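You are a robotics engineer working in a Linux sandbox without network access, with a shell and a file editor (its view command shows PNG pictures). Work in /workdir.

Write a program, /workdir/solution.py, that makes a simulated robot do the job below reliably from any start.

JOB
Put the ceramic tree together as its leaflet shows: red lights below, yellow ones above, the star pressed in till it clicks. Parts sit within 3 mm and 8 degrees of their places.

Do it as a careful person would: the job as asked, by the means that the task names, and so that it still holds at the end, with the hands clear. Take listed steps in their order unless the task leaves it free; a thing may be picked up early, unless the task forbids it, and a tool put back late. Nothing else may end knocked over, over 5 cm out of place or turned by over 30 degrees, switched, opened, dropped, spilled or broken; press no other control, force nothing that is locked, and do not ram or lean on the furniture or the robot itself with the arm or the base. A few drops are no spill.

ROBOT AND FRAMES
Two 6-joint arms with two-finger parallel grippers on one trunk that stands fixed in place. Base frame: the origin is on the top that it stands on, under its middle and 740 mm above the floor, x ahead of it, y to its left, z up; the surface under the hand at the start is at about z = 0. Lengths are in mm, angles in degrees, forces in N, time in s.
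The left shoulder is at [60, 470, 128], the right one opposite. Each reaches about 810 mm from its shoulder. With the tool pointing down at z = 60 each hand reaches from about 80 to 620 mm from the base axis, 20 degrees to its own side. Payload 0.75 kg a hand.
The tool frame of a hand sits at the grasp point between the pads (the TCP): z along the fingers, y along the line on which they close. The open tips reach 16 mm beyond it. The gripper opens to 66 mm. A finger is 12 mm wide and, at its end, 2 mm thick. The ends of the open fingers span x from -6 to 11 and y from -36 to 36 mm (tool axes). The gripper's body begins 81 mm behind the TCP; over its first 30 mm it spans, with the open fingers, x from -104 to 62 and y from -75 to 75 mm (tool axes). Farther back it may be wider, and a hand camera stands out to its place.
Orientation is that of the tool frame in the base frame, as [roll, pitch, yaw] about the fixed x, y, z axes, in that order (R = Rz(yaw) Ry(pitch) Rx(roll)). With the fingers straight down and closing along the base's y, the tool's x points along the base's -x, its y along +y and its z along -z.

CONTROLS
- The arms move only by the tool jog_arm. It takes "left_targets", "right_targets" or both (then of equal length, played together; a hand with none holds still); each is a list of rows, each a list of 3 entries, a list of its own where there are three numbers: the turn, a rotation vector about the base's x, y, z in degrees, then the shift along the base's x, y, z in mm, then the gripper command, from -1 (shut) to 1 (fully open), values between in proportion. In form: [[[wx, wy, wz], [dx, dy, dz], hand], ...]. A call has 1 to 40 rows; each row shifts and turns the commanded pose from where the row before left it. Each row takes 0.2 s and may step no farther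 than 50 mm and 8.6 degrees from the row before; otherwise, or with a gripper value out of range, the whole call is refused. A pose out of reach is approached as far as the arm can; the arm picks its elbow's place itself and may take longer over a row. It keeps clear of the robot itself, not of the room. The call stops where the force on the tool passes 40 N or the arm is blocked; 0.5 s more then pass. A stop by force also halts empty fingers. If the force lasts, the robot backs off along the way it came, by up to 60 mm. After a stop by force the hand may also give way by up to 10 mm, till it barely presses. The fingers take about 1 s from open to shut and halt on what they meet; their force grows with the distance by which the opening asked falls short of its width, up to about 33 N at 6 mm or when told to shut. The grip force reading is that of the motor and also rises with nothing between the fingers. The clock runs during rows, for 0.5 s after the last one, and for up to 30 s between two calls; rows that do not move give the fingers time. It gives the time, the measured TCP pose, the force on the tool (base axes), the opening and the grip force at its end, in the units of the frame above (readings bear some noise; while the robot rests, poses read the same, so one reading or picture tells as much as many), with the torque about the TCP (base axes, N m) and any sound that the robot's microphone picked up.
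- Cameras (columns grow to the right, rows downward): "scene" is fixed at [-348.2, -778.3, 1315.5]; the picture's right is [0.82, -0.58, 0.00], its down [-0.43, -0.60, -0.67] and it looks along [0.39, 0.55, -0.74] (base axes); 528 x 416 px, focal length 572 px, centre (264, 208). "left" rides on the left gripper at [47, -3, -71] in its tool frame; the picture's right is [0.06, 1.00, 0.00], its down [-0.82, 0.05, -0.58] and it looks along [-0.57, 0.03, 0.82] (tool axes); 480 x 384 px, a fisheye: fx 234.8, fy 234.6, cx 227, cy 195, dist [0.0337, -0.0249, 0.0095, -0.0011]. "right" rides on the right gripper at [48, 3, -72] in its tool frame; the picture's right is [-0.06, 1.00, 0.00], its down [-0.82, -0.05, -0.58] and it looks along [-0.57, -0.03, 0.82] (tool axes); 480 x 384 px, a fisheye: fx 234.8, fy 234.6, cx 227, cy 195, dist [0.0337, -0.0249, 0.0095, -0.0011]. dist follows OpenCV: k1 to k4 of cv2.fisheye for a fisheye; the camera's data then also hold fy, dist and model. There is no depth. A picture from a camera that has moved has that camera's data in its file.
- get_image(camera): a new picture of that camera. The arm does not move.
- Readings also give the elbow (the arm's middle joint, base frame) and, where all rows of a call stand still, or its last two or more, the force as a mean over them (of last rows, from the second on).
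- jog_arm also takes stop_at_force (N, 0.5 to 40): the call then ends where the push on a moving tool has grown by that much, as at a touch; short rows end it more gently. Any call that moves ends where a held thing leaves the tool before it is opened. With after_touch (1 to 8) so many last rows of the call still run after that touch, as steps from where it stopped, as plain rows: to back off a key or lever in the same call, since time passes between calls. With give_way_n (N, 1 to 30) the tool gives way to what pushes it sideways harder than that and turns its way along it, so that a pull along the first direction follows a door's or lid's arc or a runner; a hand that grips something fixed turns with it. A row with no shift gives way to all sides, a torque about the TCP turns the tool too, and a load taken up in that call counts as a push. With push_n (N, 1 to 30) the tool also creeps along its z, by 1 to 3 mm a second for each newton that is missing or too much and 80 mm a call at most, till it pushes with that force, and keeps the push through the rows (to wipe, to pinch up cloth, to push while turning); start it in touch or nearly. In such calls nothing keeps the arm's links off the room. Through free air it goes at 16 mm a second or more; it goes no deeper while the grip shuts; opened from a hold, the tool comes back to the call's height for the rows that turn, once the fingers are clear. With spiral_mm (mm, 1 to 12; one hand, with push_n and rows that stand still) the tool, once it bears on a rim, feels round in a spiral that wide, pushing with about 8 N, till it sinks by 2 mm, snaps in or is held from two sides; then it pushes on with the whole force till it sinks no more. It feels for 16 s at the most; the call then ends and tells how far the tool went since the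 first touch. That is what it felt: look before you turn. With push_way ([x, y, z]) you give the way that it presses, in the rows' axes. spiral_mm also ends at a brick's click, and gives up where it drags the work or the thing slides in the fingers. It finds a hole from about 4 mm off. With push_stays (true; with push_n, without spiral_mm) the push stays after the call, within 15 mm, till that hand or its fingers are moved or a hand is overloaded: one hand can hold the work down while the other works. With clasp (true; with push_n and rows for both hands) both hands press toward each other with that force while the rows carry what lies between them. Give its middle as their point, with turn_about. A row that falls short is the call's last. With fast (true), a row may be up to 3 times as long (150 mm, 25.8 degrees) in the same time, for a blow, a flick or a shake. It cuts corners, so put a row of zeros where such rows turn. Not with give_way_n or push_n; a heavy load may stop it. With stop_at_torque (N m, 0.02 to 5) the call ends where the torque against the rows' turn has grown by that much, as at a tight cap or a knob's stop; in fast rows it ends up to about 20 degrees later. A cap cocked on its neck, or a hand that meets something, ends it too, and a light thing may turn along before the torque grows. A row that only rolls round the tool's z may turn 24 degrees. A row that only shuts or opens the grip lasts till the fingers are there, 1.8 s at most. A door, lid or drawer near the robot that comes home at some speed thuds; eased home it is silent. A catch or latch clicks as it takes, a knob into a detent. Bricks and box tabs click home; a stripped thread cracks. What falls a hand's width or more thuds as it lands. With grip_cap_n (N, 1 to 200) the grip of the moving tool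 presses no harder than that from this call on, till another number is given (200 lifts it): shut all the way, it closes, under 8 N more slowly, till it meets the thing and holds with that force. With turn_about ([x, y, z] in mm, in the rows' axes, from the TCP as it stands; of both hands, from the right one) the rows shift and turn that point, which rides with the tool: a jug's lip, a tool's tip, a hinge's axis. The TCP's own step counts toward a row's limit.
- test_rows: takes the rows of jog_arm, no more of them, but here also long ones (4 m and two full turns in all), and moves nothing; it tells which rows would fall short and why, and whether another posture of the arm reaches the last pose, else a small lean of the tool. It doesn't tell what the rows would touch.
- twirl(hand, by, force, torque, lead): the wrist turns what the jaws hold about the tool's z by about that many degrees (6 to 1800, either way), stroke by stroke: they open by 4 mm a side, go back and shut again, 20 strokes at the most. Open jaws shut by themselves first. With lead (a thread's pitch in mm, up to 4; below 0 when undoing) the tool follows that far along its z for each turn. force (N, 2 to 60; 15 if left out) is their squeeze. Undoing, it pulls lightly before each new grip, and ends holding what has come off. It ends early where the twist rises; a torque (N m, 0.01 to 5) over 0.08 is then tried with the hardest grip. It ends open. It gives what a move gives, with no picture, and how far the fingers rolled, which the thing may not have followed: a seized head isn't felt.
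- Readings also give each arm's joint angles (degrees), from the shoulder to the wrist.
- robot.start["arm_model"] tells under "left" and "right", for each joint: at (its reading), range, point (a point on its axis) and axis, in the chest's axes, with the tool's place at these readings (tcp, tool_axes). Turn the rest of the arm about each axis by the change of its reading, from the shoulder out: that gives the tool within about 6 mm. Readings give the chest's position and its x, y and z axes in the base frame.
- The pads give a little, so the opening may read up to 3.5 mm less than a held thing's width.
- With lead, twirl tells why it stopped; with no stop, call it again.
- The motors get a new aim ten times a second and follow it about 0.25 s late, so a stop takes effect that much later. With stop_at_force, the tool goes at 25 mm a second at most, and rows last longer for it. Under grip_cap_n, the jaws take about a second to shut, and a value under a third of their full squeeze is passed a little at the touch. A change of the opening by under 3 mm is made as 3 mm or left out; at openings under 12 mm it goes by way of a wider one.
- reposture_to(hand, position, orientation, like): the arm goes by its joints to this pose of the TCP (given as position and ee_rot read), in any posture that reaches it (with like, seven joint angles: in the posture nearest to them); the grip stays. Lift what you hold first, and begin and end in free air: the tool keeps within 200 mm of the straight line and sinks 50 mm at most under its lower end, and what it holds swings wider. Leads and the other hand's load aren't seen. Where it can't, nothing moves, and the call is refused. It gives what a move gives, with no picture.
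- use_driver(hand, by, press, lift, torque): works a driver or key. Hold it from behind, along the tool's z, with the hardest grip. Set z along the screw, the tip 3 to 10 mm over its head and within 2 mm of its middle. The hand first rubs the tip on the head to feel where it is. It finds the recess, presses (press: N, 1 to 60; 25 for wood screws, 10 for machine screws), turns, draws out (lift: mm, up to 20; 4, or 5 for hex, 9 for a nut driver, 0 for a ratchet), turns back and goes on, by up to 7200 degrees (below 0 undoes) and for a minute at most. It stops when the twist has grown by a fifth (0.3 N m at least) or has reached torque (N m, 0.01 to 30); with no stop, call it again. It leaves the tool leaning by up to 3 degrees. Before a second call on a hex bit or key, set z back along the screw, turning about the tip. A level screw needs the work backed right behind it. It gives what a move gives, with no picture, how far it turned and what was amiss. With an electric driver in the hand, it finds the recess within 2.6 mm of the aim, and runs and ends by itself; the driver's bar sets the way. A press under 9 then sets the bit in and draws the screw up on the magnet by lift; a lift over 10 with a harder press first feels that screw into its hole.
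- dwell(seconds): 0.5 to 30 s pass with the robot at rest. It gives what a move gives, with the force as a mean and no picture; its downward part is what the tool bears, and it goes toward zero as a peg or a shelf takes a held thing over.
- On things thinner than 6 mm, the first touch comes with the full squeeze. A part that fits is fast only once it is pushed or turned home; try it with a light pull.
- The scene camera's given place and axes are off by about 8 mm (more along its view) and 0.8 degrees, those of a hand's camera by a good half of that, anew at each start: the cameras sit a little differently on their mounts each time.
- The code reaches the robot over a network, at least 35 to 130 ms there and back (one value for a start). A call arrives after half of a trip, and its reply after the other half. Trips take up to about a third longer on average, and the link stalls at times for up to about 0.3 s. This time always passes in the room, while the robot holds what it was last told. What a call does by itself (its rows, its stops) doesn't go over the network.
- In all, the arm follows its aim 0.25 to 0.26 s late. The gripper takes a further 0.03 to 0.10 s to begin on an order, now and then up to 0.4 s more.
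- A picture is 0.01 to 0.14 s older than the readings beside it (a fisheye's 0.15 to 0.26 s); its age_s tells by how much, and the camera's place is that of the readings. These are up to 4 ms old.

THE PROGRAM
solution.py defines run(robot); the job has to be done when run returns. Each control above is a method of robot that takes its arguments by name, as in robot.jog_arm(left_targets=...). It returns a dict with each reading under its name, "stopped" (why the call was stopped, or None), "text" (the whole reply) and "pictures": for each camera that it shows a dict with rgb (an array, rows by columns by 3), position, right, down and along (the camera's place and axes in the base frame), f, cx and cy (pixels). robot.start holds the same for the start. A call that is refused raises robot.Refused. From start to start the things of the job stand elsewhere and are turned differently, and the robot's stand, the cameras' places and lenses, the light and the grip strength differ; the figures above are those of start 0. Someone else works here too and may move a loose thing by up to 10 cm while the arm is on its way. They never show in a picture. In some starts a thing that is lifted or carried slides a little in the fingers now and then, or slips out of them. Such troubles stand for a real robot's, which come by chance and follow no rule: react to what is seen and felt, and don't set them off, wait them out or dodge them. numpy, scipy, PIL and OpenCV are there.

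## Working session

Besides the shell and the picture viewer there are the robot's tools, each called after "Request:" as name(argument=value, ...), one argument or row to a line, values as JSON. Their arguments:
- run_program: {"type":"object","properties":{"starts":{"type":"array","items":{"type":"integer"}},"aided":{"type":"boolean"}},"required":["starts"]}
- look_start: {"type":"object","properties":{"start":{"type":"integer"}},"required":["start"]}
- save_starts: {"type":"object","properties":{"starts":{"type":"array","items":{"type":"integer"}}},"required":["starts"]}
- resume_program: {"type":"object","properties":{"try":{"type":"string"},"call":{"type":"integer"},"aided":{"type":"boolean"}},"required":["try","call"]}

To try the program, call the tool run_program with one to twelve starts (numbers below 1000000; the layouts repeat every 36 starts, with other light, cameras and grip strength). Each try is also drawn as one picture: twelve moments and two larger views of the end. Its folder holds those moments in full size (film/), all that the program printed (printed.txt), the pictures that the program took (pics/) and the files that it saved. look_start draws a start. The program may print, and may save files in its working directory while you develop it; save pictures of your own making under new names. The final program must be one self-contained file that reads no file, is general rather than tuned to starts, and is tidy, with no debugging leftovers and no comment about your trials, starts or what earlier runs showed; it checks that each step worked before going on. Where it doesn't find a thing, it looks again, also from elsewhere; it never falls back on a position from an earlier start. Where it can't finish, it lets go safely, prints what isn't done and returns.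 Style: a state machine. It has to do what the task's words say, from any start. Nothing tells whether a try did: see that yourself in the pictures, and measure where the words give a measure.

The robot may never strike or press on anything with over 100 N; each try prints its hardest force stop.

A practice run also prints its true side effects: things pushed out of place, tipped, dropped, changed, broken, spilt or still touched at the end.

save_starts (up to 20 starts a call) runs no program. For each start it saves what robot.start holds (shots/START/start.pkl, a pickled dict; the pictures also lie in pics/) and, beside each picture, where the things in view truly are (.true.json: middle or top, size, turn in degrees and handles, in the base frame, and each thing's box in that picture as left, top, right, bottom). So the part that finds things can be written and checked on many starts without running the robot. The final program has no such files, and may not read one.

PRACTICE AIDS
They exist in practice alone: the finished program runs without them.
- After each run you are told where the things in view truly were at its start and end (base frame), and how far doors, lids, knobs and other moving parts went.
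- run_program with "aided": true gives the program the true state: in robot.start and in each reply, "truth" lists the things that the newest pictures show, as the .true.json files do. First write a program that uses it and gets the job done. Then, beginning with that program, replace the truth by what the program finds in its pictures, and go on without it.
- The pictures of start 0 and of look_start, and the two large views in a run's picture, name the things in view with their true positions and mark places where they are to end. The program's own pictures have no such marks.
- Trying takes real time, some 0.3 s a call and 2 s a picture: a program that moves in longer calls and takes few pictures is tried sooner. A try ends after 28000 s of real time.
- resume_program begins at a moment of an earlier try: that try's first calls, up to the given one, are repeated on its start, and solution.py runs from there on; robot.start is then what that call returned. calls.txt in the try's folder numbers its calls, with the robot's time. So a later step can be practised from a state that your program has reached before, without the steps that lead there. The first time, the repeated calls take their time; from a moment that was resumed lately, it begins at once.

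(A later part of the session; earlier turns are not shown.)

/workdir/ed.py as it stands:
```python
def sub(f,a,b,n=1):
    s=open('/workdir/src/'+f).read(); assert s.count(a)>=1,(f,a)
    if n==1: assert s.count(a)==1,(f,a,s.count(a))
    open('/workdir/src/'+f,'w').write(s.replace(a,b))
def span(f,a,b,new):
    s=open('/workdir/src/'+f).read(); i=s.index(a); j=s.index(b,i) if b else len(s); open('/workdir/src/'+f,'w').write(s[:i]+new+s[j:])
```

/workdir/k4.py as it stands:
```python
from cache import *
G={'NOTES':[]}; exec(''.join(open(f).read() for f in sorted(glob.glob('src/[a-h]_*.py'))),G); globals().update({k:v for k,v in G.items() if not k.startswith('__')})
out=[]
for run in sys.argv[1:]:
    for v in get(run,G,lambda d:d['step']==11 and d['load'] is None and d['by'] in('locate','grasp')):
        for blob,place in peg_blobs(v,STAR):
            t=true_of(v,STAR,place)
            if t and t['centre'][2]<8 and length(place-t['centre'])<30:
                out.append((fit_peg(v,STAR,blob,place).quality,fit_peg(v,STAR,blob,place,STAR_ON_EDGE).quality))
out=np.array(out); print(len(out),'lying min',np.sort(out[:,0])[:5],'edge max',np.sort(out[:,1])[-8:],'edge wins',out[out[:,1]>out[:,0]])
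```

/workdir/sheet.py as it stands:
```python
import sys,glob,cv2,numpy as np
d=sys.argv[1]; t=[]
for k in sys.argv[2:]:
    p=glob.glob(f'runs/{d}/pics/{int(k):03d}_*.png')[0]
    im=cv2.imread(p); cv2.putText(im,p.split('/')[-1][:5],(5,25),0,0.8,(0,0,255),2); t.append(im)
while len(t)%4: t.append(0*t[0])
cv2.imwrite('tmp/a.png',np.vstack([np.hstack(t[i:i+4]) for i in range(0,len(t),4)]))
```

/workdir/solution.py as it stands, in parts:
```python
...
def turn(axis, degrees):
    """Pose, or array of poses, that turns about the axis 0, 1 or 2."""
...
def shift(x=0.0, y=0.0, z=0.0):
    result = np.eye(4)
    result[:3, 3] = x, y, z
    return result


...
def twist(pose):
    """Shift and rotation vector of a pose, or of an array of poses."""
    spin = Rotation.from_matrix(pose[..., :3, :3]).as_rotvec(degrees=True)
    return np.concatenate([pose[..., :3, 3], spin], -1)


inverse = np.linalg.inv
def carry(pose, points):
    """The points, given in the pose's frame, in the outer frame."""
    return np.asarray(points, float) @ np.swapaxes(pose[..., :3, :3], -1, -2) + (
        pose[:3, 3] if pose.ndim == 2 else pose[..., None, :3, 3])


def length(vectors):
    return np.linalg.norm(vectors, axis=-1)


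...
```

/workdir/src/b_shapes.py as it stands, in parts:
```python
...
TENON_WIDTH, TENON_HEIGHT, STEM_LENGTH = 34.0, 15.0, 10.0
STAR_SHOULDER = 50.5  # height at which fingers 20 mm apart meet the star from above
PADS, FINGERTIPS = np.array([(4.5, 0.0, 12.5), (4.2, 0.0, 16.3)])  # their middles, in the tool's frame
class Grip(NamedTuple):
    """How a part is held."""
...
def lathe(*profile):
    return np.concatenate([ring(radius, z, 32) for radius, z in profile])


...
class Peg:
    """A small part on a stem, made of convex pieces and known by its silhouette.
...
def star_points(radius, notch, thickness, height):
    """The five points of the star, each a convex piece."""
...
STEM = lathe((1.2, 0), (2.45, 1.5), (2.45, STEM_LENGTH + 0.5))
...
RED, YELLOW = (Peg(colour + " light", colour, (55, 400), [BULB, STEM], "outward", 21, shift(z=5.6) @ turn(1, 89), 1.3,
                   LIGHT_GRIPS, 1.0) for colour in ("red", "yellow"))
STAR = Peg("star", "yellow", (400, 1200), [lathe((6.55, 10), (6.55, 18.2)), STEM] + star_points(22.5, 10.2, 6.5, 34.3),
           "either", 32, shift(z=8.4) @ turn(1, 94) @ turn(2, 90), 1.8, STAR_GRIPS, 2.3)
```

```bash
cd /workdir && sed -n '/^def resting_guesses/,$p' src/d_finding.py; sed -n '/^class Fit/,/^def best_of/p' src/c_vision.py src/d_finding.py; sed -n '/^def refit/,/^$/p' src/c_vision.py src/d_finding.py; sed -n 120,165p src/b_shapes.py; cat k3.py; python3 sheet.py 049_start356 506 510 513 523
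```

```text
def resting_guesses(view, shape, blob, place, hidden=False, ways=None):
    """The shape's resting poses, standing, lying or in the given ways, with the best match to the blob first."""
    rests = [turn(2, yaw) @ way for way in ways or [shape.lying] for yaw in range(0, 360, 12)]
    guesses = []
    for rest in rests + [np.eye(4)] * (shape in (RED, YELLOW)):
        middle = carry(rest, shape.middle)
        pose = shift(*(place - middle)[:2]) @ rest
        for _ in range(2):
            outline = view.silhouette(shape, pose) & ~(view.mask | hidden)
            seen, drawn = view.on_level(np.array([[centroid(blob), centroid(outline)]]), middle[2])[0]
            pose = shift(*seen - drawn) @ pose
        guesses.append(((outline & blob).sum() / (outline | blob).sum(), pose))
    return [pose for _, pose in sorted(guesses, key=lambda guess: -guess[0])]


def fit_peg(view, shape, blob, place, ways=None):
    """The best fit of a resting peg to this blob."""
    return best_of(Fit(view, shape, pose, (3, 3, 0.5, 0.5, 0.5, 8), (7, 5, 3, 2))
                   for pose in resting_guesses(view, shape, blob, place, ways=ways)[:8])


def fit_propped(views, shape, pose):
    """Fit of a peg that lies on something, wholly or with one side, or None; the first view has it at this pose."""
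    axes, pixel = turn(2, heading(pose[:, 2])), views[0].project(carry(pose, [shape.middle]))
    slack, fits = (4, 4, 4, 10 if shape is STAR else 0.1, 10, 8), []
    for roll in (-25, 0, 25) if shape is STAR else (0,):
        for pitch in (-22, 0, 22):
            tilted = axes @ turn(0, roll) @ turn(1, pitch) @ shape.lying
            middle = carry(tilted, shape.middle)
            height = middle[2] - carry(tilted, shape.hull)[:, 2].min() + (0 if roll or pitch else BLOCK_HEIGHT)
            guess = shift(*views[0].on_level(pixel[0], height) - middle) @ tilted
            fits.append(Fit(views, shape, guess, slack, (9, 6, 4, 3, 2, 2), axes=axes))
    return best_of(fit for fit in fits if fit.quality > 0.83 and carry(fit.pose, shape.middle)[2] > PROPPED)


def find_toppled(view, shape, others):
    """Fit of a tier that lies on its side, or None. Unless the view shows its rims, it is a mere guess."""
    hidden = grow(np.any([view.silhouette(other.shape, other.pose) for other in others], 0), 3)
    background = view.colour("table") | view.colour("timber") | view.mask | hidden
    glazed = grow(view.colour("green") & ~hidden, 12) & ~background
    for blob, place in blobs_on_wood(view, shape, grow(grow(grow(glazed, 1), -4), 3)):
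        guesses = resting_guesses(view, shape, blob, place, hidden)[:8]
        fit = best_of(fit_any_scallop(view, shape, shift(*slide * guess[:2, 2]) @ guess, (7, 7, 0.7, 6, 1, 10))
                      for guess in guesses for slide in (0, -12))
        if convincing(fit) and unit(carry(inverse(fit.pose), view.camera[:3, 3]))[2] > -0.1:
            return fit
        outline = view.silhouette(shape, guesses[0]) & ~(view.mask | hidden)
        if (outline & blob).sum() > 0.65 * (outline | blob).sum():
            fit.pose, fit.quality = guesses[0], 0.0
            return fit
    return None


def convincing(fit):
    return fit.quality > (0.65 if fit.shape is STAR else 0.72)


def refit(views, shape, pose):
    """Fit of a part that is still within a few millimetres of this pose, or None."""
    if isinstance(shape, Scalloped) and lean(pose) > 90:
        fit = Fit(views[-1], shape, pose, (4, 4, 0.7, 3, 3, 4))
        return fit if fit.quality > 0.5 else None  # half of a toppled tier lies in its own shade
    if isinstance(shape, Scalloped) and lean(pose) > 4:
        fit = Fit(views[-1], shape, pose, (4, 4, 4, 3, 3, 4))
    elif isinstance(shape, Scalloped):
        fit = Fit(views[-1], shape, upright(pose), (4, 4, 2, 0.5, 0.5, 4))
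    else:
        if len(views) > 1:
            raised = Fit(views, shape, pose, (3, 3, 5, 0.5, 0.5, 6), (9, 6, 4, 2)).pose
            pose = raised if raised[2, 3] - pose[2, 3] > 3 else pose
        fit = Fit(views[-1], shape, pose, (2, 2, 0.3, 0.5, 0.5, 6))
        if len(views) > 1 and lean(pose) > 45 and fit.quality < 0.75:
            fit = fit_propped(views, shape, pose) or fit
    return fit if convincing(fit) else None


def find_again(view, shape, pose):
    """Fit of a part that has been moved from this pose, turned as little from it as its shape allows; or None."""
    if isinstance(shape, Peg):
        blobs = [(blob, place) for blob, place in peg_blobs(view, shape)
                 if length(place - carry(pose, shape.middle)) < 20 + shape.radius]
        fits = [fit_peg(view, shape, *blob) for blob in blobs]
        on_edge = (fit_peg(view, shape, *blob, STAR_ON_EDGE) for blob in blobs if shape is STAR)
        propped = (fit_propped([view], shape, fit.pose) for fit in fits if lean(fit.pose) > 45)
        return (best_of([*filter(convincing, fits), *(fit for fit in on_edge if fit.quality > 0.87)])
                or best_of(filter(None, propped)))
    fit = find_scalloped(view, shape, pose[2, 3])
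    return fit and refit([view], shape, upright(turned_like(fit, pose), pose[2, 3]))


def turned_like(fit, pose):
    """The fitted pose, turned by whole scallops to head most nearly as this pose does."""
    gap = heading(pose[:, 0]) - heading(fit.pose[:, 0])
    return fit.pose @ turn(2, gap - wrap(gap, 360 / fit.shape.count))


def fit_new_load(view, shape, in_hand):
    """The pose in the tool's frame of a part that has just been lifted, which is about this one.

    One picture hardly tells how far off the part is. So it is taken to have kept its height and its lean.
    """
    before = view.tool @ in_hand
    fit = Fit(view, shape, before, (1.5, 0.7, 0.45, 1.5, 0.5, 2.5), mask=view.hand_mask,
              axes=turn(2, heading(view.tool[:, 1]) - 90))
    if convincing(fit) and length(carry(fit.pose - before, shape.middle)) < 2.5:
        return inverse(view.tool) @ fit.pose
    return fit_load(view, shape, in_hand, play=4)


def fit_load(view, shape, in_hand, play=1):
    """The held part's pose in the tool's frame: this one, unless it has clearly slid along its axis or swung.

    Every part can swing about the line between the pads; the star, held by two points, can also cant.
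    A light that is seen end on tells nothing. The answer is None where no pose agrees with the view.
    """
    if shape in (RED, YELLOW) and unit(carry(inverse(in_hand), view.arm.mount[:3, 3]))[2] > END_ON:
        return in_hand
    tool, mask = view.tool, view.hand_mask
    grip = tool @ shift(*PADS) @ turn(1, heading(in_hand[[2, 0], 2]))
    held = inverse(grip) @ tool @ in_hand
    cants = turn(0, (6, -6, 12, -12, 18, -18) if shape is STAR else ())
    slight, wide = [*turn(1, (0, 8, -8, 16, -16)), *cants], turn(1, np.r_[24:70:9, -24:-70:-9])
    changes = (((0, 4, -4, -8), [np.eye(4)], (0.1, 0.3, 3, 1, 0.2, 1.5), 0.06),
               ((0, -5), slight, (0.7, 0.7, 3, 2, 3, 2.5), 0.15 if shape is STAR else 0.22),
               ((0, -6), wide, (2, 0.7, 3, 1.5, 5, 2.5), 0.35))
    chosen, quality = in_hand, Fit(view, shape, tool @ in_hand, np.full(6, 0.02), (2,), mask).quality
    for slides, swings, slack, gain in changes:
        if quality + gain < 1:
            slack, axes = np.multiply(slack, (play, play, 1, 1, 1, 1)), shift(*-grip[:3, 3]) @ grip
            best = best_of(Fit(view, shape, grip @ swing @ held @ shift(z=slide), slack, (6, 4, 3, 2), mask, axes)
                           for slide in slides for swing in swings)
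            if best.quality > max(quality + gain, 0.5 + 0.55 * gain):
                chosen, quality = inverse(tool) @ best.pose, best.quality
    return chosen if quality > 0.22 else None


def socket_shift(view, shape, pose, socket):
    """How far this socket lies from its place, as it does where a push on its rim tips the tier; or None."""
    hinge = pose @ turn(2, heading(socket)) @ shift(TENON_WIDTH / 2 + 8)
    fit = best_of(Fit(view, shape, hinge @ turn(1, angle) @ inverse(hinge) @ pose, (1, 1, 1, 3, 3, 1), (6, 4, 2, 2))
                  for angle in (0, 3, 6, 10))
    return carry(fit.pose - pose, socket) if fit.quality > 0.5 else None


def colour_share(view, shape, pose):
    """The share of a peg's top that has the peg's colour in the view; 0 where the hand hides it."""
    outline = grow(view.silhouette(shape, pose), -1)
    return (outline & view.colour(shape.colour)).sum() / max((outline & ~view.mask).sum(), 0.5 * outline.sum(), 1)


def calibrate(calibration, views):
    """Calibrate the arms on the base and the tiers that these views show; return the poses of those.

    The views are gone through twice, since the calibrated arms find parts that were missed at first.
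    """
    landmarks, used = [], set()
    for view in views * 2:
        for shape in (BASE, LARGE, MEDIUM, SMALL):
            fit = None if (view, shape) in used else find_scalloped(view, shape)
            if fit is None:
                continue
            used.add((view, shape))
            middle = shift(*shape.middle)
            known = [index for other, index in landmarks if other is shape
                     and length((calibration.landmarks[index] - fit.pose)[:2, 3]) < 45]
            index = known[-1] if known else calibration.add_landmark(upright(fit.pose, 0) @ middle)
            landmarks.append((shape, index))
            fit = Fit(view, shape, turned_like(fit, calibration.landmarks[index]), (9, 9, 9, 5, 5, 5), (3, 2))
            calibration.add_sighting(view.arm.side, view.joints, index, view.arm.mount @ fit.in_camera @ middle,
                                     fit.information)
            calibration.solve()
    return {shape: upright(calibration.landmarks[index], 0) for shape, index in sorted(landmarks, key=landmarks.count)}
class Fit:
    """A shape fitted to the edges in one view or in several; the last one is the main view.

    `slack` says how far the guess may be off, along and about three axes through the shape's middle:
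    the base's, turned by `axes`. `mask` is what counts as hidden, if not the hand and its load.
    `quality` is the share of the edges in sight that were found where the fitted pose has them.
    """

    def __init__(self, views, shape, guess, slack, reaches=(8, 5, 3, 2), mask=None, axes=np.eye(4)):
        views = views if isinstance(views, list) else [views]
        self.view, self.shape, self.mask = views[-1], shape, mask
        self.information = np.zeros((6, 6))
        cameras = [inverse(view.camera) for view in views]
        start = shift(*carry(guess, shape.middle)) @ axes
        back = inverse(start) @ guess
        step, weights = np.zeros(6), np.diag(1 / np.square(slack, dtype=float))
        probes = 0.01 * np.eye(7, 6, -1)

        def errors(steps):
            return np.concatenate([
                ((view.lens.project(carry(camera @ start @ nudge(steps) @ back, points)) - targets) * normals).sum(-1)
                for view, camera, (points, normals, targets) in zip(views, cameras, found)], -1)

        for reach in reaches:
            found = [self.measure(view, camera @ start @ nudge(step) @ back, reach)
                     for view, camera in zip(views, cameras)]
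            count = len(found[-1][0])
            if count < 10:
                break
            for _ in range(3):
                error, *probed = errors(step + probes)
                slopes = (probed - error) / 0.01
                trust = 1 / (1 + (error / (0.25 * reach)) ** 2) / (0.3 ** 2 * max(1, count / 20))
                self.information = slopes * trust @ slopes.T
                step = step - np.linalg.solve(self.information + weights, slopes * trust @ error + weights @ step)
        self.quality = (np.abs(errors(step)[-count:]) < 1.0).sum() / self.in_sight if count >= 10 else 0.0
        self.pose = start @ nudge(step) @ back
        self.in_camera = cameras[-1] @ self.pose
        own_axes = np.kron(np.eye(2), (nudge(step) @ back)[:3, :3])
        self.information = own_axes.T @ self.information @ own_axes

    def measure(self, view, pose, reach):
        """The shape's edge points that were found in the view, with their normals and their pixels."""
        points, tangents = self.shape.edges(inverse(pose)[:3, 3])
        pixels = view.lens.project(carry(pose, points))
        along = unit(view.lens.project(carry(pose, points + 0.1 * tangents)) - pixels)
        normals = along[:, ::-1] * [1, -1]
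        shown = view.lens.shows(pixels, view.mask if self.mask is None else self.mask)
        offsets, found = find_edges(view, self.shape, pixels, normals, reach)
        found &= shown
        self.in_sight, self.share_seen = shown.sum(), shown.mean()
        return points[found], normals[found], (pixels + normals * offsets[:, None])[found]


def best_of(fits):
def refit(views, shape, pose):
    """Fit of a part that is still within a few millimetres of this pose, or None."""
    if isinstance(shape, Scalloped) and lean(pose) > 90:
        fit = Fit(views[-1], shape, pose, (4, 4, 0.7, 3, 3, 4))
        return fit if fit.quality > 0.5 else None  # half of a toppled tier lies in its own shade
    if isinstance(shape, Scalloped) and lean(pose) > 4:
        fit = Fit(views[-1], shape, pose, (4, 4, 4, 3, 3, 4))
    elif isinstance(shape, Scalloped):
        fit = Fit(views[-1], shape, upright(pose), (4, 4, 2, 0.5, 0.5, 4))
    else:
        if len(views) > 1:
            raised = Fit(views, shape, pose, (3, 3, 5, 0.5, 0.5, 6), (9, 6, 4, 2)).pose
            pose = raised if raised[2, 3] - pose[2, 3] > 3 else pose
        fit = Fit(views[-1], shape, pose, (2, 2, 0.3, 0.5, 0.5, 6))
        if len(views) > 1 and lean(pose) > 45 and fit.quality < 0.75:
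            fit = fit_propped(views, shape, pose) or fit
    return fit if convincing(fit) else None

                      [(8.4, 2.04, 16.6), (18.4, 23.1, -32.7)], [(9.9, 6.86, -43.3), (6.9, 5.73, -28.6)],
                      [(20.1, 7.93, -54.0), (12.7, 6.97, -46.0)], [(8.8, 7.85, -55.9), (20.4, 7.79, -56.0)]])
    COUNTS = (14, 4, 12, 4, 5, 6)

    def __init__(self, opening):
        self.lines = self.LINES + [0, opening / 2, 0]

    def edges(self, eye):
        points = np.concatenate([between(*line, n) for line, n in zip(self.lines, self.COUNTS)])
        tangents = np.repeat(unit(self.lines[:, 1] - self.lines[:, 0]), self.COUNTS, 0)
        return np.r_[points, points * [1, -1, 1]], np.r_[tangents, tangents * [-1, 1, -1]]


def star_points(radius, notch, thickness, height):
    """The five points of the star, each a convex piece."""
    kite = np.array([(0, 0), (notch, -36), (radius, 0), (notch, 36)])
    pieces = []
    for angle in range(0, 360, 72):
        direction = np.radians(kite[:, 1] + angle)
        face = np.c_[kite[:, 0] * np.sin(direction), np.zeros(4), height + kite[:, 0] * np.cos(direction)]
        pieces.append(np.r_[face + [0, thickness / 2, 0], face - [0, thickness / 2, 0]])
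    return pieces


STEM = lathe((1.2, 0), (2.45, 1.5), (2.45, STEM_LENGTH + 0.5))
BULB = lathe((5.45, 10), (5.6, 17), (5.85, 22), (5.25, 26), (3.4, 32), (0.6, 38.2))

BASE = Scalloped("base", 16, [(0, 66.5, 63.9, 8.6)], (21, 36, 51), 135, white=True)
LARGE = Scalloped("large tier", 12, [(0, 90.5, 82.5, 8.85), (0.5, 70.1, 63.85, 21.4), (0, 48.5, 44.65, 38.5)],
                  (21, 50, 65), 142, sockets=ring(79.5, 26.8, 4))
MEDIUM = Scalloped("medium tier", 12, [(0.5, 64.7, 58.95, 7.4), (0, 44.05, 40.3, 20.7), (0.5, 35.4, 33.2, 35.65)],
                   (21, 46, 61), 132, sockets=ring(53.7, 25.5, 4, 45))
SMALL = Scalloped("small tier", 8, [(0, 38.55, 35.5, 8.2), (0.5, 32.0, 29.35, 21.2), (0, 21.95, 20.65, 36.0)],
                  (10, 48, 60), 118, sockets=np.array([[0, 0, 59.4]]))
LIGHT_GRIPS = [Grip(11, 11, 12.5, 15, (0, 0, 19))] + [Grip(38.2, 14, 0, 0, (0, y, 19), 90) for y in (-2.5, 2.5)]
STAR_ON_EDGE = [shift(z=18.2) @ turn(1, angle) @ shift(z=-34.3) for angle in (72, 144)]  # standing on two points
STAR_GRIPS = [Grip(42.8, 12, 30, 180, tuple(carry(shift(z=34.3) @ turn(1, angle), (0, 0, 6.9))), angle)
              for angle in range(0, 360, 72)]
RED, YELLOW = (Peg(colour + " light", colour, (55, 400), [BULB, STEM], "outward", 21, shift(z=5.6) @ turn(1, 89), 1.3,
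                   LIGHT_GRIPS, 1.0) for colour in ("red", "yellow"))
STAR = Peg("star", "yellow", (400, 1200), [lathe((6.55, 10), (6.55, 18.2)), STEM] + star_points(22.5, 10.2, 6.5, 34.3),
           "either", 32, shift(z=8.4) @ turn(1, 94) @ turn(2, 90), 1.8, STAR_GRIPS, 2.3)
"""lying and on-edge fits of the star in the views of a clean run"""
from pv import *
ns=source(); globals().update({k:v for k,v in ns.items() if not k.startswith('__')})
def setup(run):
    rob=R(); rob.start=pickle.load(open(f'shots/{int(run[-3:])}/start.pkl','rb')); b=Builder(rob)
    given={s:a.mount.copy() for s,a in b.arms.items()}
    def view(f):
        side='left' if 'left' in os.path.basename(f) else 'right'; p=pic(f); arm=b.arms[side]
        arm.joints=backward(side,cam(p)@np.linalg.inv(given[side])); arm.opening=66.; return View(arm,p['rgb'])
    files=[f for f in sorted(glob.glob(folder(run)+'/pics/*.png')) if not os.path.basename(f).startswith('000')]
    views=[view(f) for f in files[:11]]
    for s,a in b.arms.items(): a.adjust_camera([v for v in views if v.arm is a])
    for shape,pose in calibrate(b.calibration,views).items(): b.room.add_ceramic(shape,pose)
    return b,views,files,view
if __name__=='__main__':
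    b,views,files,view=setup(sys.argv[1])
    for f in files:
        if 650<int(os.path.basename(f)[:3])<780:
            v=view(f)
            for blob,place in peg_blobs(v,STAR):
                if length(place-v.camera[:3,3])<260:
                    a=fit_peg(v,STAR,blob,place); e=fit_peg(v,STAR,blob,place,STAR_ON_EDGE)
                    print(os.path.basename(f)[:5],'lying %.2f'%a.quality,carry(a.pose,STAR.middle).round(),'edge %.2f'%e.quality,carry(e.pose,STAR.middle).round(1),'lean %.0f heading %.0f'%(lean(e.pose),heading(e.pose[:,2])))
```

View /workdir/tmp/a.png

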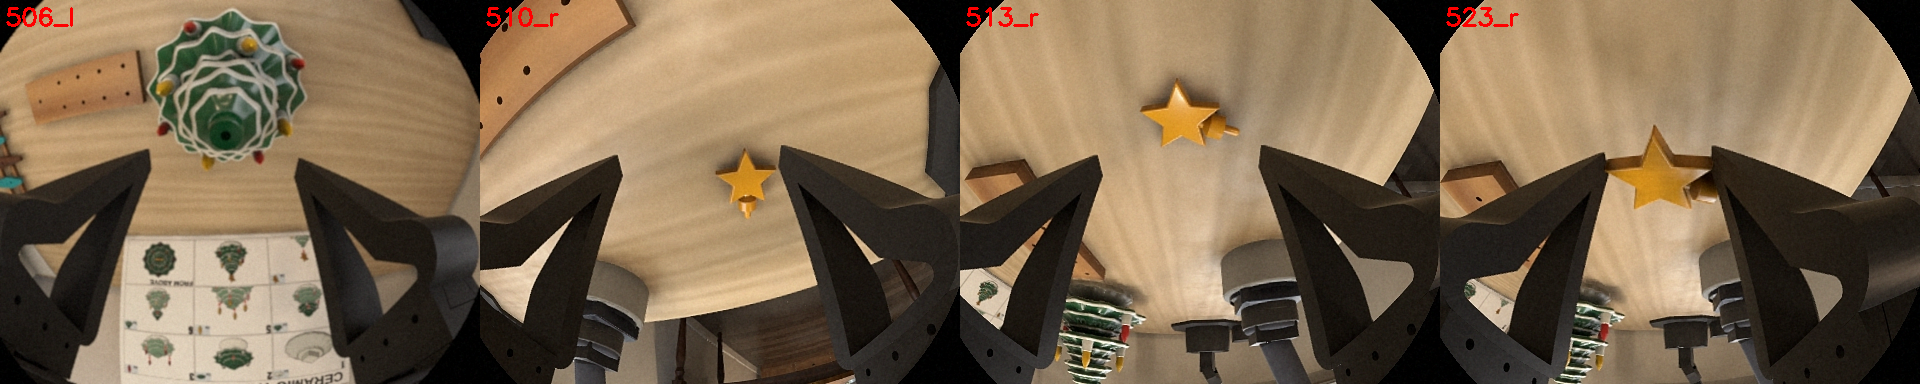

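Request:
save_starts(
  starts=[356],
)

```text
shots/356: start.pkl, pics/000_scene.true.json, pics/000_right.true.json, pics/000_left.true.json
```

```bash
cd /workdir && sed -n '/^class View/,/^class Fit/p' src/c_vision.py; sed -n '/^class Part/,/^class Room/p' src/f_room.py; sed -n '/def note(self/,$p' src/f_room.py
```

```text
class View:
    """A hand camera's picture, with the arm's state at that moment."""

    def __init__(self, arm, raw):
        self.arm, self.lens, self.joints, self.opening, self.raw = arm, arm.lens, arm.joints, arm.opening, raw
        self.develop()

    def develop(self):
        """Balance the colours, and mask the hand and its load."""
        arm = self.arm
        self.rgb = (self.raw * arm.white_balance).astype(np.float32)
        red, green, blue = np.moveaxis(self.rgb, -1, 0)
        self.channels = {"dark": -red, "blue": blue.copy(), "white": 1.7 * blue - red,
                         "warm": red - 1.7 * blue, "ruddy": red - 1.27 * green}
        self.hand_mask = self.lens.behind_fingers(arm.mount, self.opening)
        self.mask = self.hand_mask | arm.behind_load()

    @property
    def tool(self):
        return self.arm.tool_at(self.joints)

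    @property
    def camera(self):
        return self.tool @ self.arm.mount

    def project(self, points):
        return self.lens.project(carry(inverse(self.camera), points))

    def on_level(self, pixels, z):
        """Where the pixels' rays meet the level z."""
        camera = self.camera
        rays = self.lens.ray(pixels) @ camera[:3, :3].T
        return camera[:3, 3] + rays * ((z - camera[2, 3]) / np.minimum(rays[..., 2], -0.05))[..., None]

    def shows(self, pixels):
        return self.lens.shows(pixels, self.mask)

    def silhouette(self, shape, pose):
        return self.lens.silhouette(shape, inverse(self.camera) @ pose)

    def colour(self, name):
        """Mask of the pixels that have this colour."""
        red, green, blue = np.moveaxis(blur(self.rgb, 0.8) + 4, -1, 0)
        return ~self.mask & {
            "green": lambda: (green > 1.15 * red) & (green > 1.18 * blue),
            "white": lambda: (blue > 0.71 * red) & (green < 1.12 * red) & (red > 85),
            "wood": lambda: (blue < 0.71 * red) & (blue > 0.36 * red) & (green < red) & (green > 0.55 * red),
            "table": lambda: (blue < 0.68 * red) & (blue > 0.46 * red) & (green < 0.9 * red) & (green > 0.735 * red),
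            "timber": lambda: (blue < 0.6 * red) & (blue > 0.3 * red) & (green < 0.735 * red),
            "red": lambda: (green < 0.52 * red) & (red > 55),
            "yellow": lambda: (blue < 0.5 * green) & (blue < 0.36 * red) & (green > 0.52 * red) & (red > 55),
        }[name]()


def find_edges(view, shape, pixels, normals, reach):
    """How far along their normals the shape's edges lie from the pixels, and which were found."""
    steps = np.arange(-reach - 5, reach + 5.01, 0.5)
    along = normals[:, ::-1] * [1, -1]
    image = view.channels[shape.channel]
    profiles = np.mean([sample(image, (pixels + along * aside)[:, None] + normals[:, None] * steps[:, None])
                        for aside in (-0.8, 0, 0.8)], 0)
    if shape.look == "ridge":
        response = -9 * gaussian_filter1d(profiles, 3, axis=1, order=2)
    else:
        response = -2 * gaussian_filter1d(profiles, 1.6, axis=1, order=1)
        if shape.look == "either":
            response = np.abs(response)
    if shape.channel == "dark":
        response = response * 75 / (25 - np.roll(profiles, 5, axis=1))
    before, here, after = response[:, :-2], response[:, 1:-1], response[:, 2:]
    steps = steps[1:-1]
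    peaks = (here >= before) & (here > after) & (here > 6) & (np.abs(steps) <= reach)
    merit = np.where(peaks, here * np.exp(-(steps / reach / 1.3) ** 2), 0)
    best = np.arange(len(pixels)), merit.argmax(1)
    bend = np.minimum(before[best] - 2 * here[best] + after[best], -1e-6)
    return steps[best[1]] + 0.25 * (before[best] - after[best]) / bend, peaks[best]


class Fit:
class Part:
    """A part of the tree, and what is known about it."""

    def __init__(self, shape, pose, seen_from=0.0):
        self.shape, self.pose, self.seen_from = shape, pose, seen_from
        self.grip, self.in_hand = shape.grip, None  # while it is held: how, and its pose in the tool's frame
        self.askew = False  # whether that pose has been lost track of, or is a makeshift
        self.squared = False  # whether its pose tells which way its tenon faces
        self.mounted = shape is BASE
        self.inspections, self.set_downs = 0, 0
        self.failures = []  # the planned grip at each trouble with it

    @property
    def middle(self):
        return carry(self.pose, self.shape.middle)

    @property
    def lies(self):
        return isinstance(self.shape, Peg) and lean(self.pose) > 45

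    @property
    def propped(self):
        return self.lies and self.middle[2] > PROPPED

    @property
    def grips(self):
        return self.shape.grips if self.lies else [self.shape.grip]

    @property
    def top_side(self):
        return (np.eye(4) if self.lies else self.pose)[:3, 2]

    @property
    def toppled(self):
        return isinstance(self.shape, Scalloped) and lean(self.pose) > 90

    def mountable_by(self, grip):
        return grip == self.shape.grip and not self.propped


def cell_of(points):
    """Row and column of the cell under each point."""
    index = np.clip((points[..., :2] - CELLS[0, 0]) / CELL + 0.5, 0, np.array(CELLS.shape[:2]) - 1).astype(int)
    return index[..., 0], index[..., 1]


def cells_near(view):
    """The cells on which the view looks down steeply."""
    return length(CELLS - view.camera[:2, 3]) < 1.3 * view.camera[2, 3]


def footprint(points):
    corners = np.stack(cell_of(points)[::-1], -1).astype(np.int32)
    return cv2.fillConvexPoly(np.zeros(CELLS.shape[:2], np.uint8), cv2.convexHull(corners), 1) > 0


class Room:
    def note(self, view):
        """Take note of the bare table and of the loose pegs that the view shows."""
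        self.note_table(view)
        behind = np.zeros(view.lens.size, bool)
        for part in self.parts:
            if part.in_hand is None and (part.mounted or isinstance(part.shape, Scalloped)):
                behind |= view.silhouette(part.shape, part.pose)
        for shape in (RED, YELLOW, STAR):
            self.note_pegs(view, shape, grow(behind, 4))

    def note_brass(self, view):
        """Take note of yellow things that are too large for a part of the tree: their knobs look like lights."""
        _, yellow = from_above(view, 17, view.colour("yellow"))
        _, patches, stats, _ = cv2.connectedComponentsWithStats(grow(yellow & cells_near(view), 1).astype(np.uint8))
        large = np.r_[False, CELL * length(stats[1:, 2:4]) > 150]
        self.near_brass |= grow(large[patches], 33)

    def note_table(self, view):
        near = cells_near(view)
        masks = grow(view.colour("table"), -1), view.colour("timber") & ~grow(view.colour("yellow"), 3)
        (_, table, timber), (_, table_beyond, timber_top) = (from_above(view, z, *masks) for z in (0, 15))
        self.bare &= ~grow(grow(near & timber, -5), 4)
        self.bare |= near & grow(grow(table, -2), 2)
        self.timber |= near & timber
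        votes = 1.0 * (timber & timber_top) - (table | table_beyond)
        self.block_votes = np.clip(self.block_votes + near * votes, -3, 4)
        count, patches = cv2.connectedComponents(grow(grow(grow(self.block_votes > 0, 2), -6), 4).astype(np.uint8))
        self.block = np.zeros_like(near)
        for patch in range(1, count):
            self.block |= footprint(CELLS[patches == patch])

    def note_pegs(self, view, shape, behind):
        """Add the pegs of this shape that the view shows, and drop those whose place it shows empty."""
        unseen, eye = self.loose(shape), view.camera[:3, 3]
        for blob, place in peg_blobs(view, shape):
            doubted = any(other is shape and length(place - at) < 20 for other, at in self.false_places)
            foreign = (place[:2] < self.NEAR_RIGHT_CORNER).any() or self.near_brass[cell_of(place)]
            if doubted or foreign or behind[blob].mean() > 0.6:
                continue
            distance = length(place - eye)
            asides = {part: length(np.cross(part.middle - eye, unit(place - eye))) for part in self.loose(shape)}
            part = min(asides, key=asides.get, default=None)
            if part is None or asides[part] > 8 + 0.03 * max(distance, part.seen_from):
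                part = Part(shape, None, np.inf)
                self.parts.append(part)
            if distance < 0.8 * part.seen_from:
                part.pose, part.seen_from = resting_guesses(view, shape, blob, place)[0], distance
            unseen = [other for other in unseen if other is not part]
        coloured = view.colour(shape.colour)
        for part in unseen:
            around = grow(view.silhouette(shape, part.pose), 4)
            in_sight = view.shows(view.project(part.middle[None])).all() and not (around & (view.mask | behind)).any()
            if in_sight and length(part.middle - eye) < 330 and coloured[around].mean() < 0.03:
                self.parts.remove(part)

    def heights(self, without=None):
        """For every cell, the height of what stands on it."""
        x, y = np.moveaxis(CELLS, -1, 0)
        standing = [part for part in self.parts if part.in_hand is None]
        free = self.bare & ~self.block
        for part in standing:
            free |= self.ground_of(part)
        free = grow(grow(free, 3), -3)
        heights = np.where(free, 0, np.where(grow(self.timber, 3), self.TIMBER_HEIGHT, self.CLUTTER_HEIGHT))
        leaflet_foot = median_filter(np.where(free, x, self.NEAREST_LEAFLET).max(0), 21)
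        heights = np.maximum(heights, np.minimum(self.LEAFLET_SLOPE * (x - leaflet_foot), self.LEAFLET_HEIGHT))
        heights[(y > self.wall) | (np.hypot(np.maximum(x, 0), y) < 30 + np.clip(-x, 0, 25))] = 1000
        for shoulder in SHOULDERS.values():
            heights[length(CELLS - shoulder[:2]) < 50] = 160
        for part in standing:
            for piece in part.shape.pieces if part is not without else []:
                corners = carry(part.pose, piece)
                heights = np.maximum(heights, footprint(corners) * corners[:, 2].max())
        return heights.astype(np.float32)
```

Request:
save_starts(
  starts=[336,337,338,339,340,341,342,343,344,345,346,347,348,349,350,351,352,353,357,358],
)

```text
shots/336: start.pkl, pics/000_scene.true.json, pics/000_right.true.json, pics/000_left.true.json
shots/337: start.pkl, pics/000_scene.true.json, pics/000_right.true.json, pics/000_left.true.json
shots/338: start.pkl, pics/000_scene.true.json, pics/000_right.true.json, pics/000_left.true.json
shots/339: start.pkl, pics/000_scene.true.json, pics/000_right.true.json, pics/000_left.true.json
shots/340: start.pkl, pics/000_scene.true.json, pics/000_right.true.json, pics/000_left.true.json
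shots/341: start.pkl, pics/000_scene.true.json, pics/000_right.true.json, pics/000_left.true.json
shots/342: start.pkl, pics/000_scene.true.json, pics/000_right.true.json, pics/000_left.true.json
shots/343: start.pkl, pics/000_scene.true.json, pics/000_right.true.json, pics/000_left.true.json
shots/344: start.pkl, pics/000_scene.true.json, pics/000_right.true.json, pics/000_left.true.json
shots/345: start.pkl, pics/000_scene.true.json, pics/000_right.true.json, pics/000_left.true.json
shots/346: start.pkl, pics/000_scene.true.json, pics/000_right.true.json, pics/000_left.true.json
shots/347: start.pkl, pics/000_scene.true.json, pics/000_right.true.json, pics/000_left.true.json
shots/348: start.pkl, pics/000_scene.true.json, pics/000_right.true.json, pics/000_left.true.json
shots/349: start.pkl, pics/000_scene.true.json, pics/000_right.true.json, pics/000_left.true.json
shots/350: start.pkl, pics/000_scene.true.json, pics/000_right.true.json, pics/000_left.true.json
shots/351: start.pkl, pics/000_scene.true.json, pics/000_right.true.json, pics/000_left.true.json
shots/352: start.pkl, pics/000_scene.true.json, pics/000_right.true.json, pics/000_left.true.json
shots/353: start.pkl, pics/000_scene.true.json, pics/000_right.true.json, pics/000_left.true.json
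shots/357: start.pkl, pics/000_scene.true.json, pics/000_right.true.json, pics/000_left.true.json
shots/358: start.pkl, pics/000_scene.true.json, pics/000_right.true.json, pics/000_left.true.json
```

```bash
cd /workdir && sed -i 's/    NOTES.append(shares)/    SHARES.append(shares)/' src/d_finding.py && sed -i "s/N=turned_to_stem.__globals__\['NOTES'\]/N=turned_to_stem.__globals__['SHARES']=[]/" k4.py && export OMP_NUM_THREADS=1 OPENBLAS_NUM_THREADS=1 NP=2; time timeout 200 python3 k4.py 049_start356 048_start33{6,7,8,9} 048_start34{0,1,2,3,4,5,6,7} 049_start34{8,9} 049_start35{0,1,2,3,7,8}
```

```text
049_start356 survey [  72. -195.    6.] heading -24 from 425
   510_r d 168 q 0.99 head -17 [0.73 0.   0.   0.   0.  ] wrong: q0.81>1/0.1 - q0.65>0/0.1 q0.72>-1/0.1
   513_r d 131 q 0.86 head -17 [0.79 0.   0.   0.   0.  ] wrong: - - - q0.78>-1/0.2
048_start336 survey [160.   4.   6.] heading 36 from 430
   515_l d 181 q 0.96 head 37 [0.68 0.   0.   0.   0.  ] wrong: - - - -
   519_l d 134 q 0.94 head 37 [0.89 0.   0.   0.   0.  ] wrong: q0.67>2/0.4 - - -
048_start337 survey [134.  76.   6.] heading 0 from 408
   535_l d 234 q 1.00 head -5 [0.04 0.   0.   0.   0.  ] wrong: q0.75>70/2.8 - - q0.79>-74/2.8
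   633_l d 181 q 0.93 head -5 [0.66 0.   0.   0.   0.  ] wrong: - - - -
   636_l d 136 q 0.91 head -5 [0.68 0.   0.   0.   0.  ] wrong: q0.67>1/0.2 - - -
048_start338 survey [ 304. -266.    6.] heading 60 from 388
   506_r d 185 q 0.95 head 61 [0.66 0.   0.   0.   0.  ] wrong: - - - -
   508_r d 134 q 0.85 head 61 [0.74 0.   0.   0.   0.  ] wrong: - - - -
048_start339 survey [369.  96.   6.] heading 72 from 380
   406_l d 152 q 0.91 head 75 [0.66 0.   0.   0.   0.  ] wrong: q0.67>0/0.4 - - -
   411_l d 201 q 1.00 head 75 [0.75 0.   0.   0.   0.  ] wrong: - - - -
   414_l d 216 q 1.00 head 75 [0.86 0.   0.   0.   0.  ] wrong: q0.67>2/0.2 - q0.71>0/0.2 q0.73>-1/0.1
   418_l d 219 q 0.96 head 75 [0.57 0.   0.   0.   0.  ] wrong: q0.67>2/0.4 - - q0.68>1/0.3
   502_l d 179 q 0.91 head 75 [0.63 0.   0.   0.   0.  ] wrong: q0.70>0/0.3 - - q0.66>1/0.1
   505_l d 127 q 0.88 head 75 [0.91 0.   0.   0.   0.  ] wrong: - - - -
048_start340 survey [ 374. -103.    6.] heading 24 from 346
   410_l d 170 q 0.95 head 21 [0.71 0.   0.   0.   0.  ] wrong: - - - -
   412_l d 189 q 0.85 head 22 [0.56 0.   0.   0.   0.  ] wrong: - - - -
   414_l d 202 q 1.00 head 22 [0.79 0.   0.   0.   0.  ] wrong: - - - -
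   520_r d 176 q 0.68 head 20 [0.63 0.   0.   0.   0.  ] wrong: - - - -
   522_r d 132 q 0.88 head 22 [0.88 0.   0.   0.   0.  ] wrong: - - - -
048_start341 survey [350. 223.   6.] heading 60 from 365
   407_l d 232 q 0.90 head 61 [0.64 0.   0.   0.   0.  ] wrong: - - - -
   409_l d 230 q 0.94 head 61 [0.65 0.   0.   0.   0.  ] wrong: - - - -
   411_l d 228 q 0.91 head 61 [0.64 0.   0.   0.   0.  ] wrong: q0.65>2/0.4 - - -
   417_l d 239 q 0.96 head 60 [0.58 0.   0.   0.   0.  ] wrong: - - - -
   505_l d 162 q 0.98 head 60 [0.75 0.   0.   0.   0.  ] wrong: - q0.66>0/0.3 - -
   507_l d 125 q 0.91 head 60 [0.86 0.   0.   0.   0.  ] wrong: - - - -
048_start342 survey [168. 135.   6.] heading 180 from 379
   488_l d 226 q 0.88 head 176 [0.38 0.   0.   0.   0.  ] wrong: - - - -
   508_l d 236 q 0.70 head 33 [0.   0.   0.63 0.   0.  ] wrong: - q0.84>143/4.1 - q0.65>144/4.2
   529_l d 182 q 0.93 head 176 [0.82 0.   0.   0.   0.  ] wrong: - - - -
   531_l d 125 q 0.93 head 176 [0.9 0.  0.  0.  0. ] wrong: - - - -
048_start343 survey [284.  44.   6.] heading 60 from 372
   564_l d 169 q 0.93 head 60 [0.57 0.   0.   0.   0.  ] wrong: - - - q0.65>1/0.1
   566_l d 188 q 0.85 head 60 [0.59 0.   0.   0.   0.  ] wrong: - - - -
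   571_l d 226 q 0.94 head 60 [0.64 0.   0.   0.   0.  ] wrong: - - - q0.70>-2/0.2
   656_l d 231 q 0.95 head 61 [0.51 0.   0.   0.   0.  ] wrong: q0.76>2/0.5 - - q0.69>1/0.2
   689_l d 177 q 0.92 head 60 [0.53 0.   0.   0.   0.  ] wrong: q0.65>1/0.4 - - q0.66>1/0.2
048_start344 survey [326. -11.   6.] heading 48 from 403
   528_l d 174 q 0.91 head 37 [0.46 0.   0.   0.   0.  ] wrong: q0.70>1/0.3 - - -
   530_l d 134 q 0.92 head 36 [0.82 0.   0.   0.   0.  ] wrong: - - - q0.66>-1/0.1
048_start345 survey [202. -81.   6.] heading -168 from 426
   434_r d 154 q 0.91 head -174 [0.72 0.   0.   0.   0.  ] wrong: - - - -
   522_l d 168 q 0.86 head -175 [0.68 0.   0.   0.   0.  ] wrong: - - - q0.65>-1/0.2
   524_l d 121 q 0.93 head -176 [0.96 0.   0.   0.   0.  ] wrong: - - - -
048_start346 survey [346. -36.   6.] heading 0 from 324
   570_r d 172 q 0.86 head 1 [0.64 0.   0.   0.   0.  ] wrong: - - - q0.72>-1/0.4
   572_r d 133 q 0.86 head 1 [0.75 0.   0.   0.   0.  ] wrong: - - - -
048_start347 survey [224. 117.   6.] heading 36 from 364
   453_l d 175 q 0.87 head 41 [0.64 0.   0.   0.   0.  ] wrong: q0.72>7/2.8 q0.70>-5/1.6 q0.67>-1/0.7 -
   456_l d 223 q 0.99 head 41 [0.74 0.   0.   0.   0.  ] wrong: - - - q0.65>1/0.2
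   466_l d 226 q 0.99 head 41 [0.73 0.   0.   0.   0.  ] wrong: - - - -
   551_r d 183 q 0.96 head 41 [0.73 0.   0.   0.   0.  ] wrong: q0.67>-1/0.3 - - q0.66>1/0.1
   555_l d 183 q 0.90 head 41 [0.61 0.   0.   0.   0.  ] wrong: - - - -
   557_l d 128 q 0.89 head 41 [0.8 0.  0.  0.  0. ] wrong: - - - -
049_start348 survey [112.  22.   6.] heading -108 from 428
   553_l d 184 q 0.98 head -108 [0.76 0.   0.   0.   0.  ] wrong: - - - -
   556_l d 101 q 0.97 head -108 [0.98 0.   0.   0.   0.  ] wrong: - - - -
049_start349 survey [ 134. -132.    6.] heading 48 from 394
   492_l d 167 q 0.95 head 51 [0.82 0.   0.   0.   0.  ] wrong: q0.75>1/0.2 - - -
   494_l d 134 q 0.93 head 51 [0.82 0.   0.   0.   0.  ] wrong: - - - -
049_start350 survey [139.  57.   6.] heading -12 from 417
   470_l d 163 q 0.95 head -19 [0.84 0.   0.   0.   0.  ] wrong: - - - -
   473_l d 174 q 0.88 head -19 [0.67 0.   0.   0.   0.  ] wrong: q0.70>-0/0.3 - - q0.74>-1/0.3
   476_l d 197 q 0.93 head -19 [0.56 0.   0.   0.   0.  ] wrong: q0.65>1/0.3 - - -
   478_l d 225 q 0.95 head -18 [0.34 0.   0.   0.   0.  ] wrong: q0.68>1/0.7 - - q0.71>1/0.0
   486_r d 152 q 0.88 head -19 [0.7 0.  0.  0.  0. ] wrong: - - - q0.70>-1/0.4
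   489_r d 171 q 0.99 head -19 [0.78 0.   0.   0.   0.  ] wrong: - - - -
   492_r d 203 q 0.96 head -19 [0.52 0.   0.   0.   0.  ] wrong: q0.73>1/0.2 - - q0.66>-1/0.2
   590_r d 135 q 0.85 head -19 [0.62 0.   0.   0.   0.  ] wrong: - - - -
049_start351 survey [375. -58.   6.] heading -24 from 335
   388_r d 148 q 0.90 head -25 [0.84 0.   0.   0.   0.  ] wrong: - - - -
   509_r d 167 q 0.84 head -25 [0.75 0.   0.   0.   0.  ] wrong: - - - q0.70>-1/0.3
049_start352 survey [386. -31.   6.] heading -108 from 424
   384_l d 182 q 0.91 head -103 [0.65 0.   0.   0.   0.  ] wrong: - - - q0.68>-1/0.2
   429_l d 147 q 0.97 head -103 [0.93 0.   0.   0.   0.  ] wrong: - - - -
   535_r d 159 q 0.92 head -103 [0.59 0.   0.   0.   0.  ] wrong: - - - -
   537_r d 131 q 0.91 head -103 [0.69 0.   0.   0.   0.  ] wrong: - - - q0.67>-1/0.3
049_start353 survey [443. -95.   6.] heading 60 from 361
   518_r d 180 q 0.98 head 55 [0.59 0.   0.   0.   0.  ] wrong: - - - -
   520_r d 129 q 0.80 head 55 [0.65 0.   0.   0.   0.  ] wrong: - - - -
049_start357 survey [ 450. -136.    6.] heading 168 from 362
   668_r d 167 q 0.86 head 167 [0.88 0.   0.   0.   0.  ] wrong: q0.66>1/0.3 q0.71>3/0.4 - -
   671_r d 129 q 0.79 head 167 [0.88 0.   0.   0.   0.  ] wrong: - - - -
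049_start358 survey [124. -12.   6.] heading 180 from 445
   503_l d 137 q 0.87 head 175 [0.85 0.   0.   0.   0.  ] wrong: - - - q0.66>-1/0.1
real	2m25.200s
user	4m32.875s
sys	0m1.122s
```

```bash
cd /workdir && sed -i '/SHARES.append(shares)/d' src/d_finding.py && python3 - <<'E'
from ed import *
sub('b_shapes.py','STAR_SHOULDER = 50.5','STAR_HUB = 34.3  # height at which the star\'s points meet, over the end of its stem\nSTAR_SHOULDER = 50.5')
span('b_shapes.py','STAR_ON_EDGE = ','RED, YELLOW = ','''STAR_ON_EDGE = [shift(z=18.2) @ turn(1, angle) @ shift(z=-STAR_HUB) for angle in (72, 144)]  # standing on two points
STAR_GRIPS = [Grip(42.8, 12, 30, 180, tuple(carry(shift(z=STAR_HUB) @ turn(1, angle), (0, 0, 6.9))), angle)
              for angle in range(0, 360, 72)]
''')
span('b_shapes.py','STAR = Peg("star"','STAR_TURNS = ','''STAR = Peg("star", "yellow", (400, 1200),
           [lathe((6.55, 10), (6.55, 18.2)), STEM] + star_points(22.5, 10.2, 6.5, STAR_HUB),
           "either", 32, shift(z=8.4) @ turn(1, 94) @ turn(2, 90), 1.8, STAR_GRIPS, 2.3)
LYING_HUB = shift(*carry(STAR.lying, (0, 0, STAR_HUB)))
''')
sub('b_shapes.py','inverse(STAR.lying) @ STAR_CENTRE @ turn(2, np.arange(0, 360, 72)) @ inverse(STAR_CENTRE) @ STAR.lying','inverse(STAR.lying) @ LYING_HUB @ turn(2, np.arange(0, 360, 72)) @ inverse(LYING_HUB) @ STAR.lying')
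E
./fin.sh; awk 'length>120' solution.py; grep -n "SHARES\|NOTES\|STAR_CENTRE" solution.py; diff solution_048_049.py solution.py; sed -n '/def merge/,/^$/p' solution.py; python3 - <<'E'
import numpy as np, solution as s, solution_048_049 as o
assert all(np.allclose(a,b) for a,b in zip(s.STAR.pieces,o.STAR.pieces)) and s.STAR_GRIPS==o.STAR_GRIPS and np.allclose(s.STAR_ON_EDGE,o.STAR_ON_EDGE)
print(s.STAR_TURNS.shape, np.allclose(s.STAR_TURNS[0],np.eye(4)), [round(float(s.length(s.twist(t)[3:]))) for t in s.STAR_TURNS])
E
```

```text
208a209
> STAR_HUB = 34.3  # height at which the star's points meet, over the end of its stem
356,357c357,358
< STAR_ON_EDGE = [shift(z=18.2) @ turn(1, angle) @ shift(z=-34.3) for angle in (72, 144)]  # standing on two points
< STAR_GRIPS = [Grip(42.8, 12, 30, 180, tuple(carry(shift(z=34.3) @ turn(1, angle), (0, 0, 6.9))), angle)
---
> STAR_ON_EDGE = [shift(z=18.2) @ turn(1, angle) @ shift(z=-STAR_HUB) for angle in (72, 144)]  # standing on two points
> STAR_GRIPS = [Grip(42.8, 12, 30, 180, tuple(carry(shift(z=STAR_HUB) @ turn(1, angle), (0, 0, 6.9))), angle)
361c362,363
< STAR = Peg("star", "yellow", (400, 1200), [lathe((6.55, 10), (6.55, 18.2)), STEM] + star_points(22.5, 10.2, 6.5, 34.3),
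---
> STAR = Peg("star", "yellow", (400, 1200),
>            [lathe((6.55, 10), (6.55, 18.2)), STEM] + star_points(22.5, 10.2, 6.5, STAR_HUB),
362a365,366
> LYING_HUB = shift(*carry(STAR.lying, (0, 0, STAR_HUB)))
> STAR_TURNS = inverse(STAR.lying) @ LYING_HUB @ turn(2, np.arange(0, 360, 72)) @ inverse(LYING_HUB) @ STAR.lying
822a827,836
> def turned_to_stem(fit):
>     """The fitted pose. A lying star's points fit in five ways, so it is turned to where the view shows its stem."""
>     if fit.shape is not STAR or abs(fit.pose[2, 1]) < 0.8:
>         return fit.pose
>     outlines = np.array([fit.view.silhouette(STAR, pose) for pose in fit.pose @ STAR_TURNS])
>     stems = outlines & ~grow(outlines.sum(0) > 2, 2)
>     shares = (stems & fit.view.colour("yellow")).sum((1, 2)) / np.maximum(stems.sum((1, 2)), 20)
>     return fit.pose @ STAR_TURNS[shares.argmax()] if shares.max() > shares[0] + 0.3 else fit.pose
> 
> 
2082,2083c2096,2097
<             self.move(part, fit.pose)
<         return fit is not None
---
>             self.move(part, turned_to_stem(fit))
>         return fit is not None and length(twist(inverse(fit.pose) @ part.pose)[3:]) < 30
2110c2124
<                 square = fit.pose if part.squared or isinstance(shape, Peg) else squared_up(fit)
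---
>                 square = turned_to_stem(fit) if part.squared or isinstance(shape, Peg) else squared_up(fit)
    def merge(self, part):
        """Forget the other sightings of this loose peg, which has just been measured."""
        ground = footprint(carry(part.pose, part.shape.hull))
        for other in self.loose(RED) + self.loose(YELLOW) + self.loose(STAR):
            if other is not part and (ground & footprint(carry(other.pose, other.shape.hull))).any():
                self.parts.remove(other)

(5, 4, 4) True [0, 72, 144, 144, 72]
```

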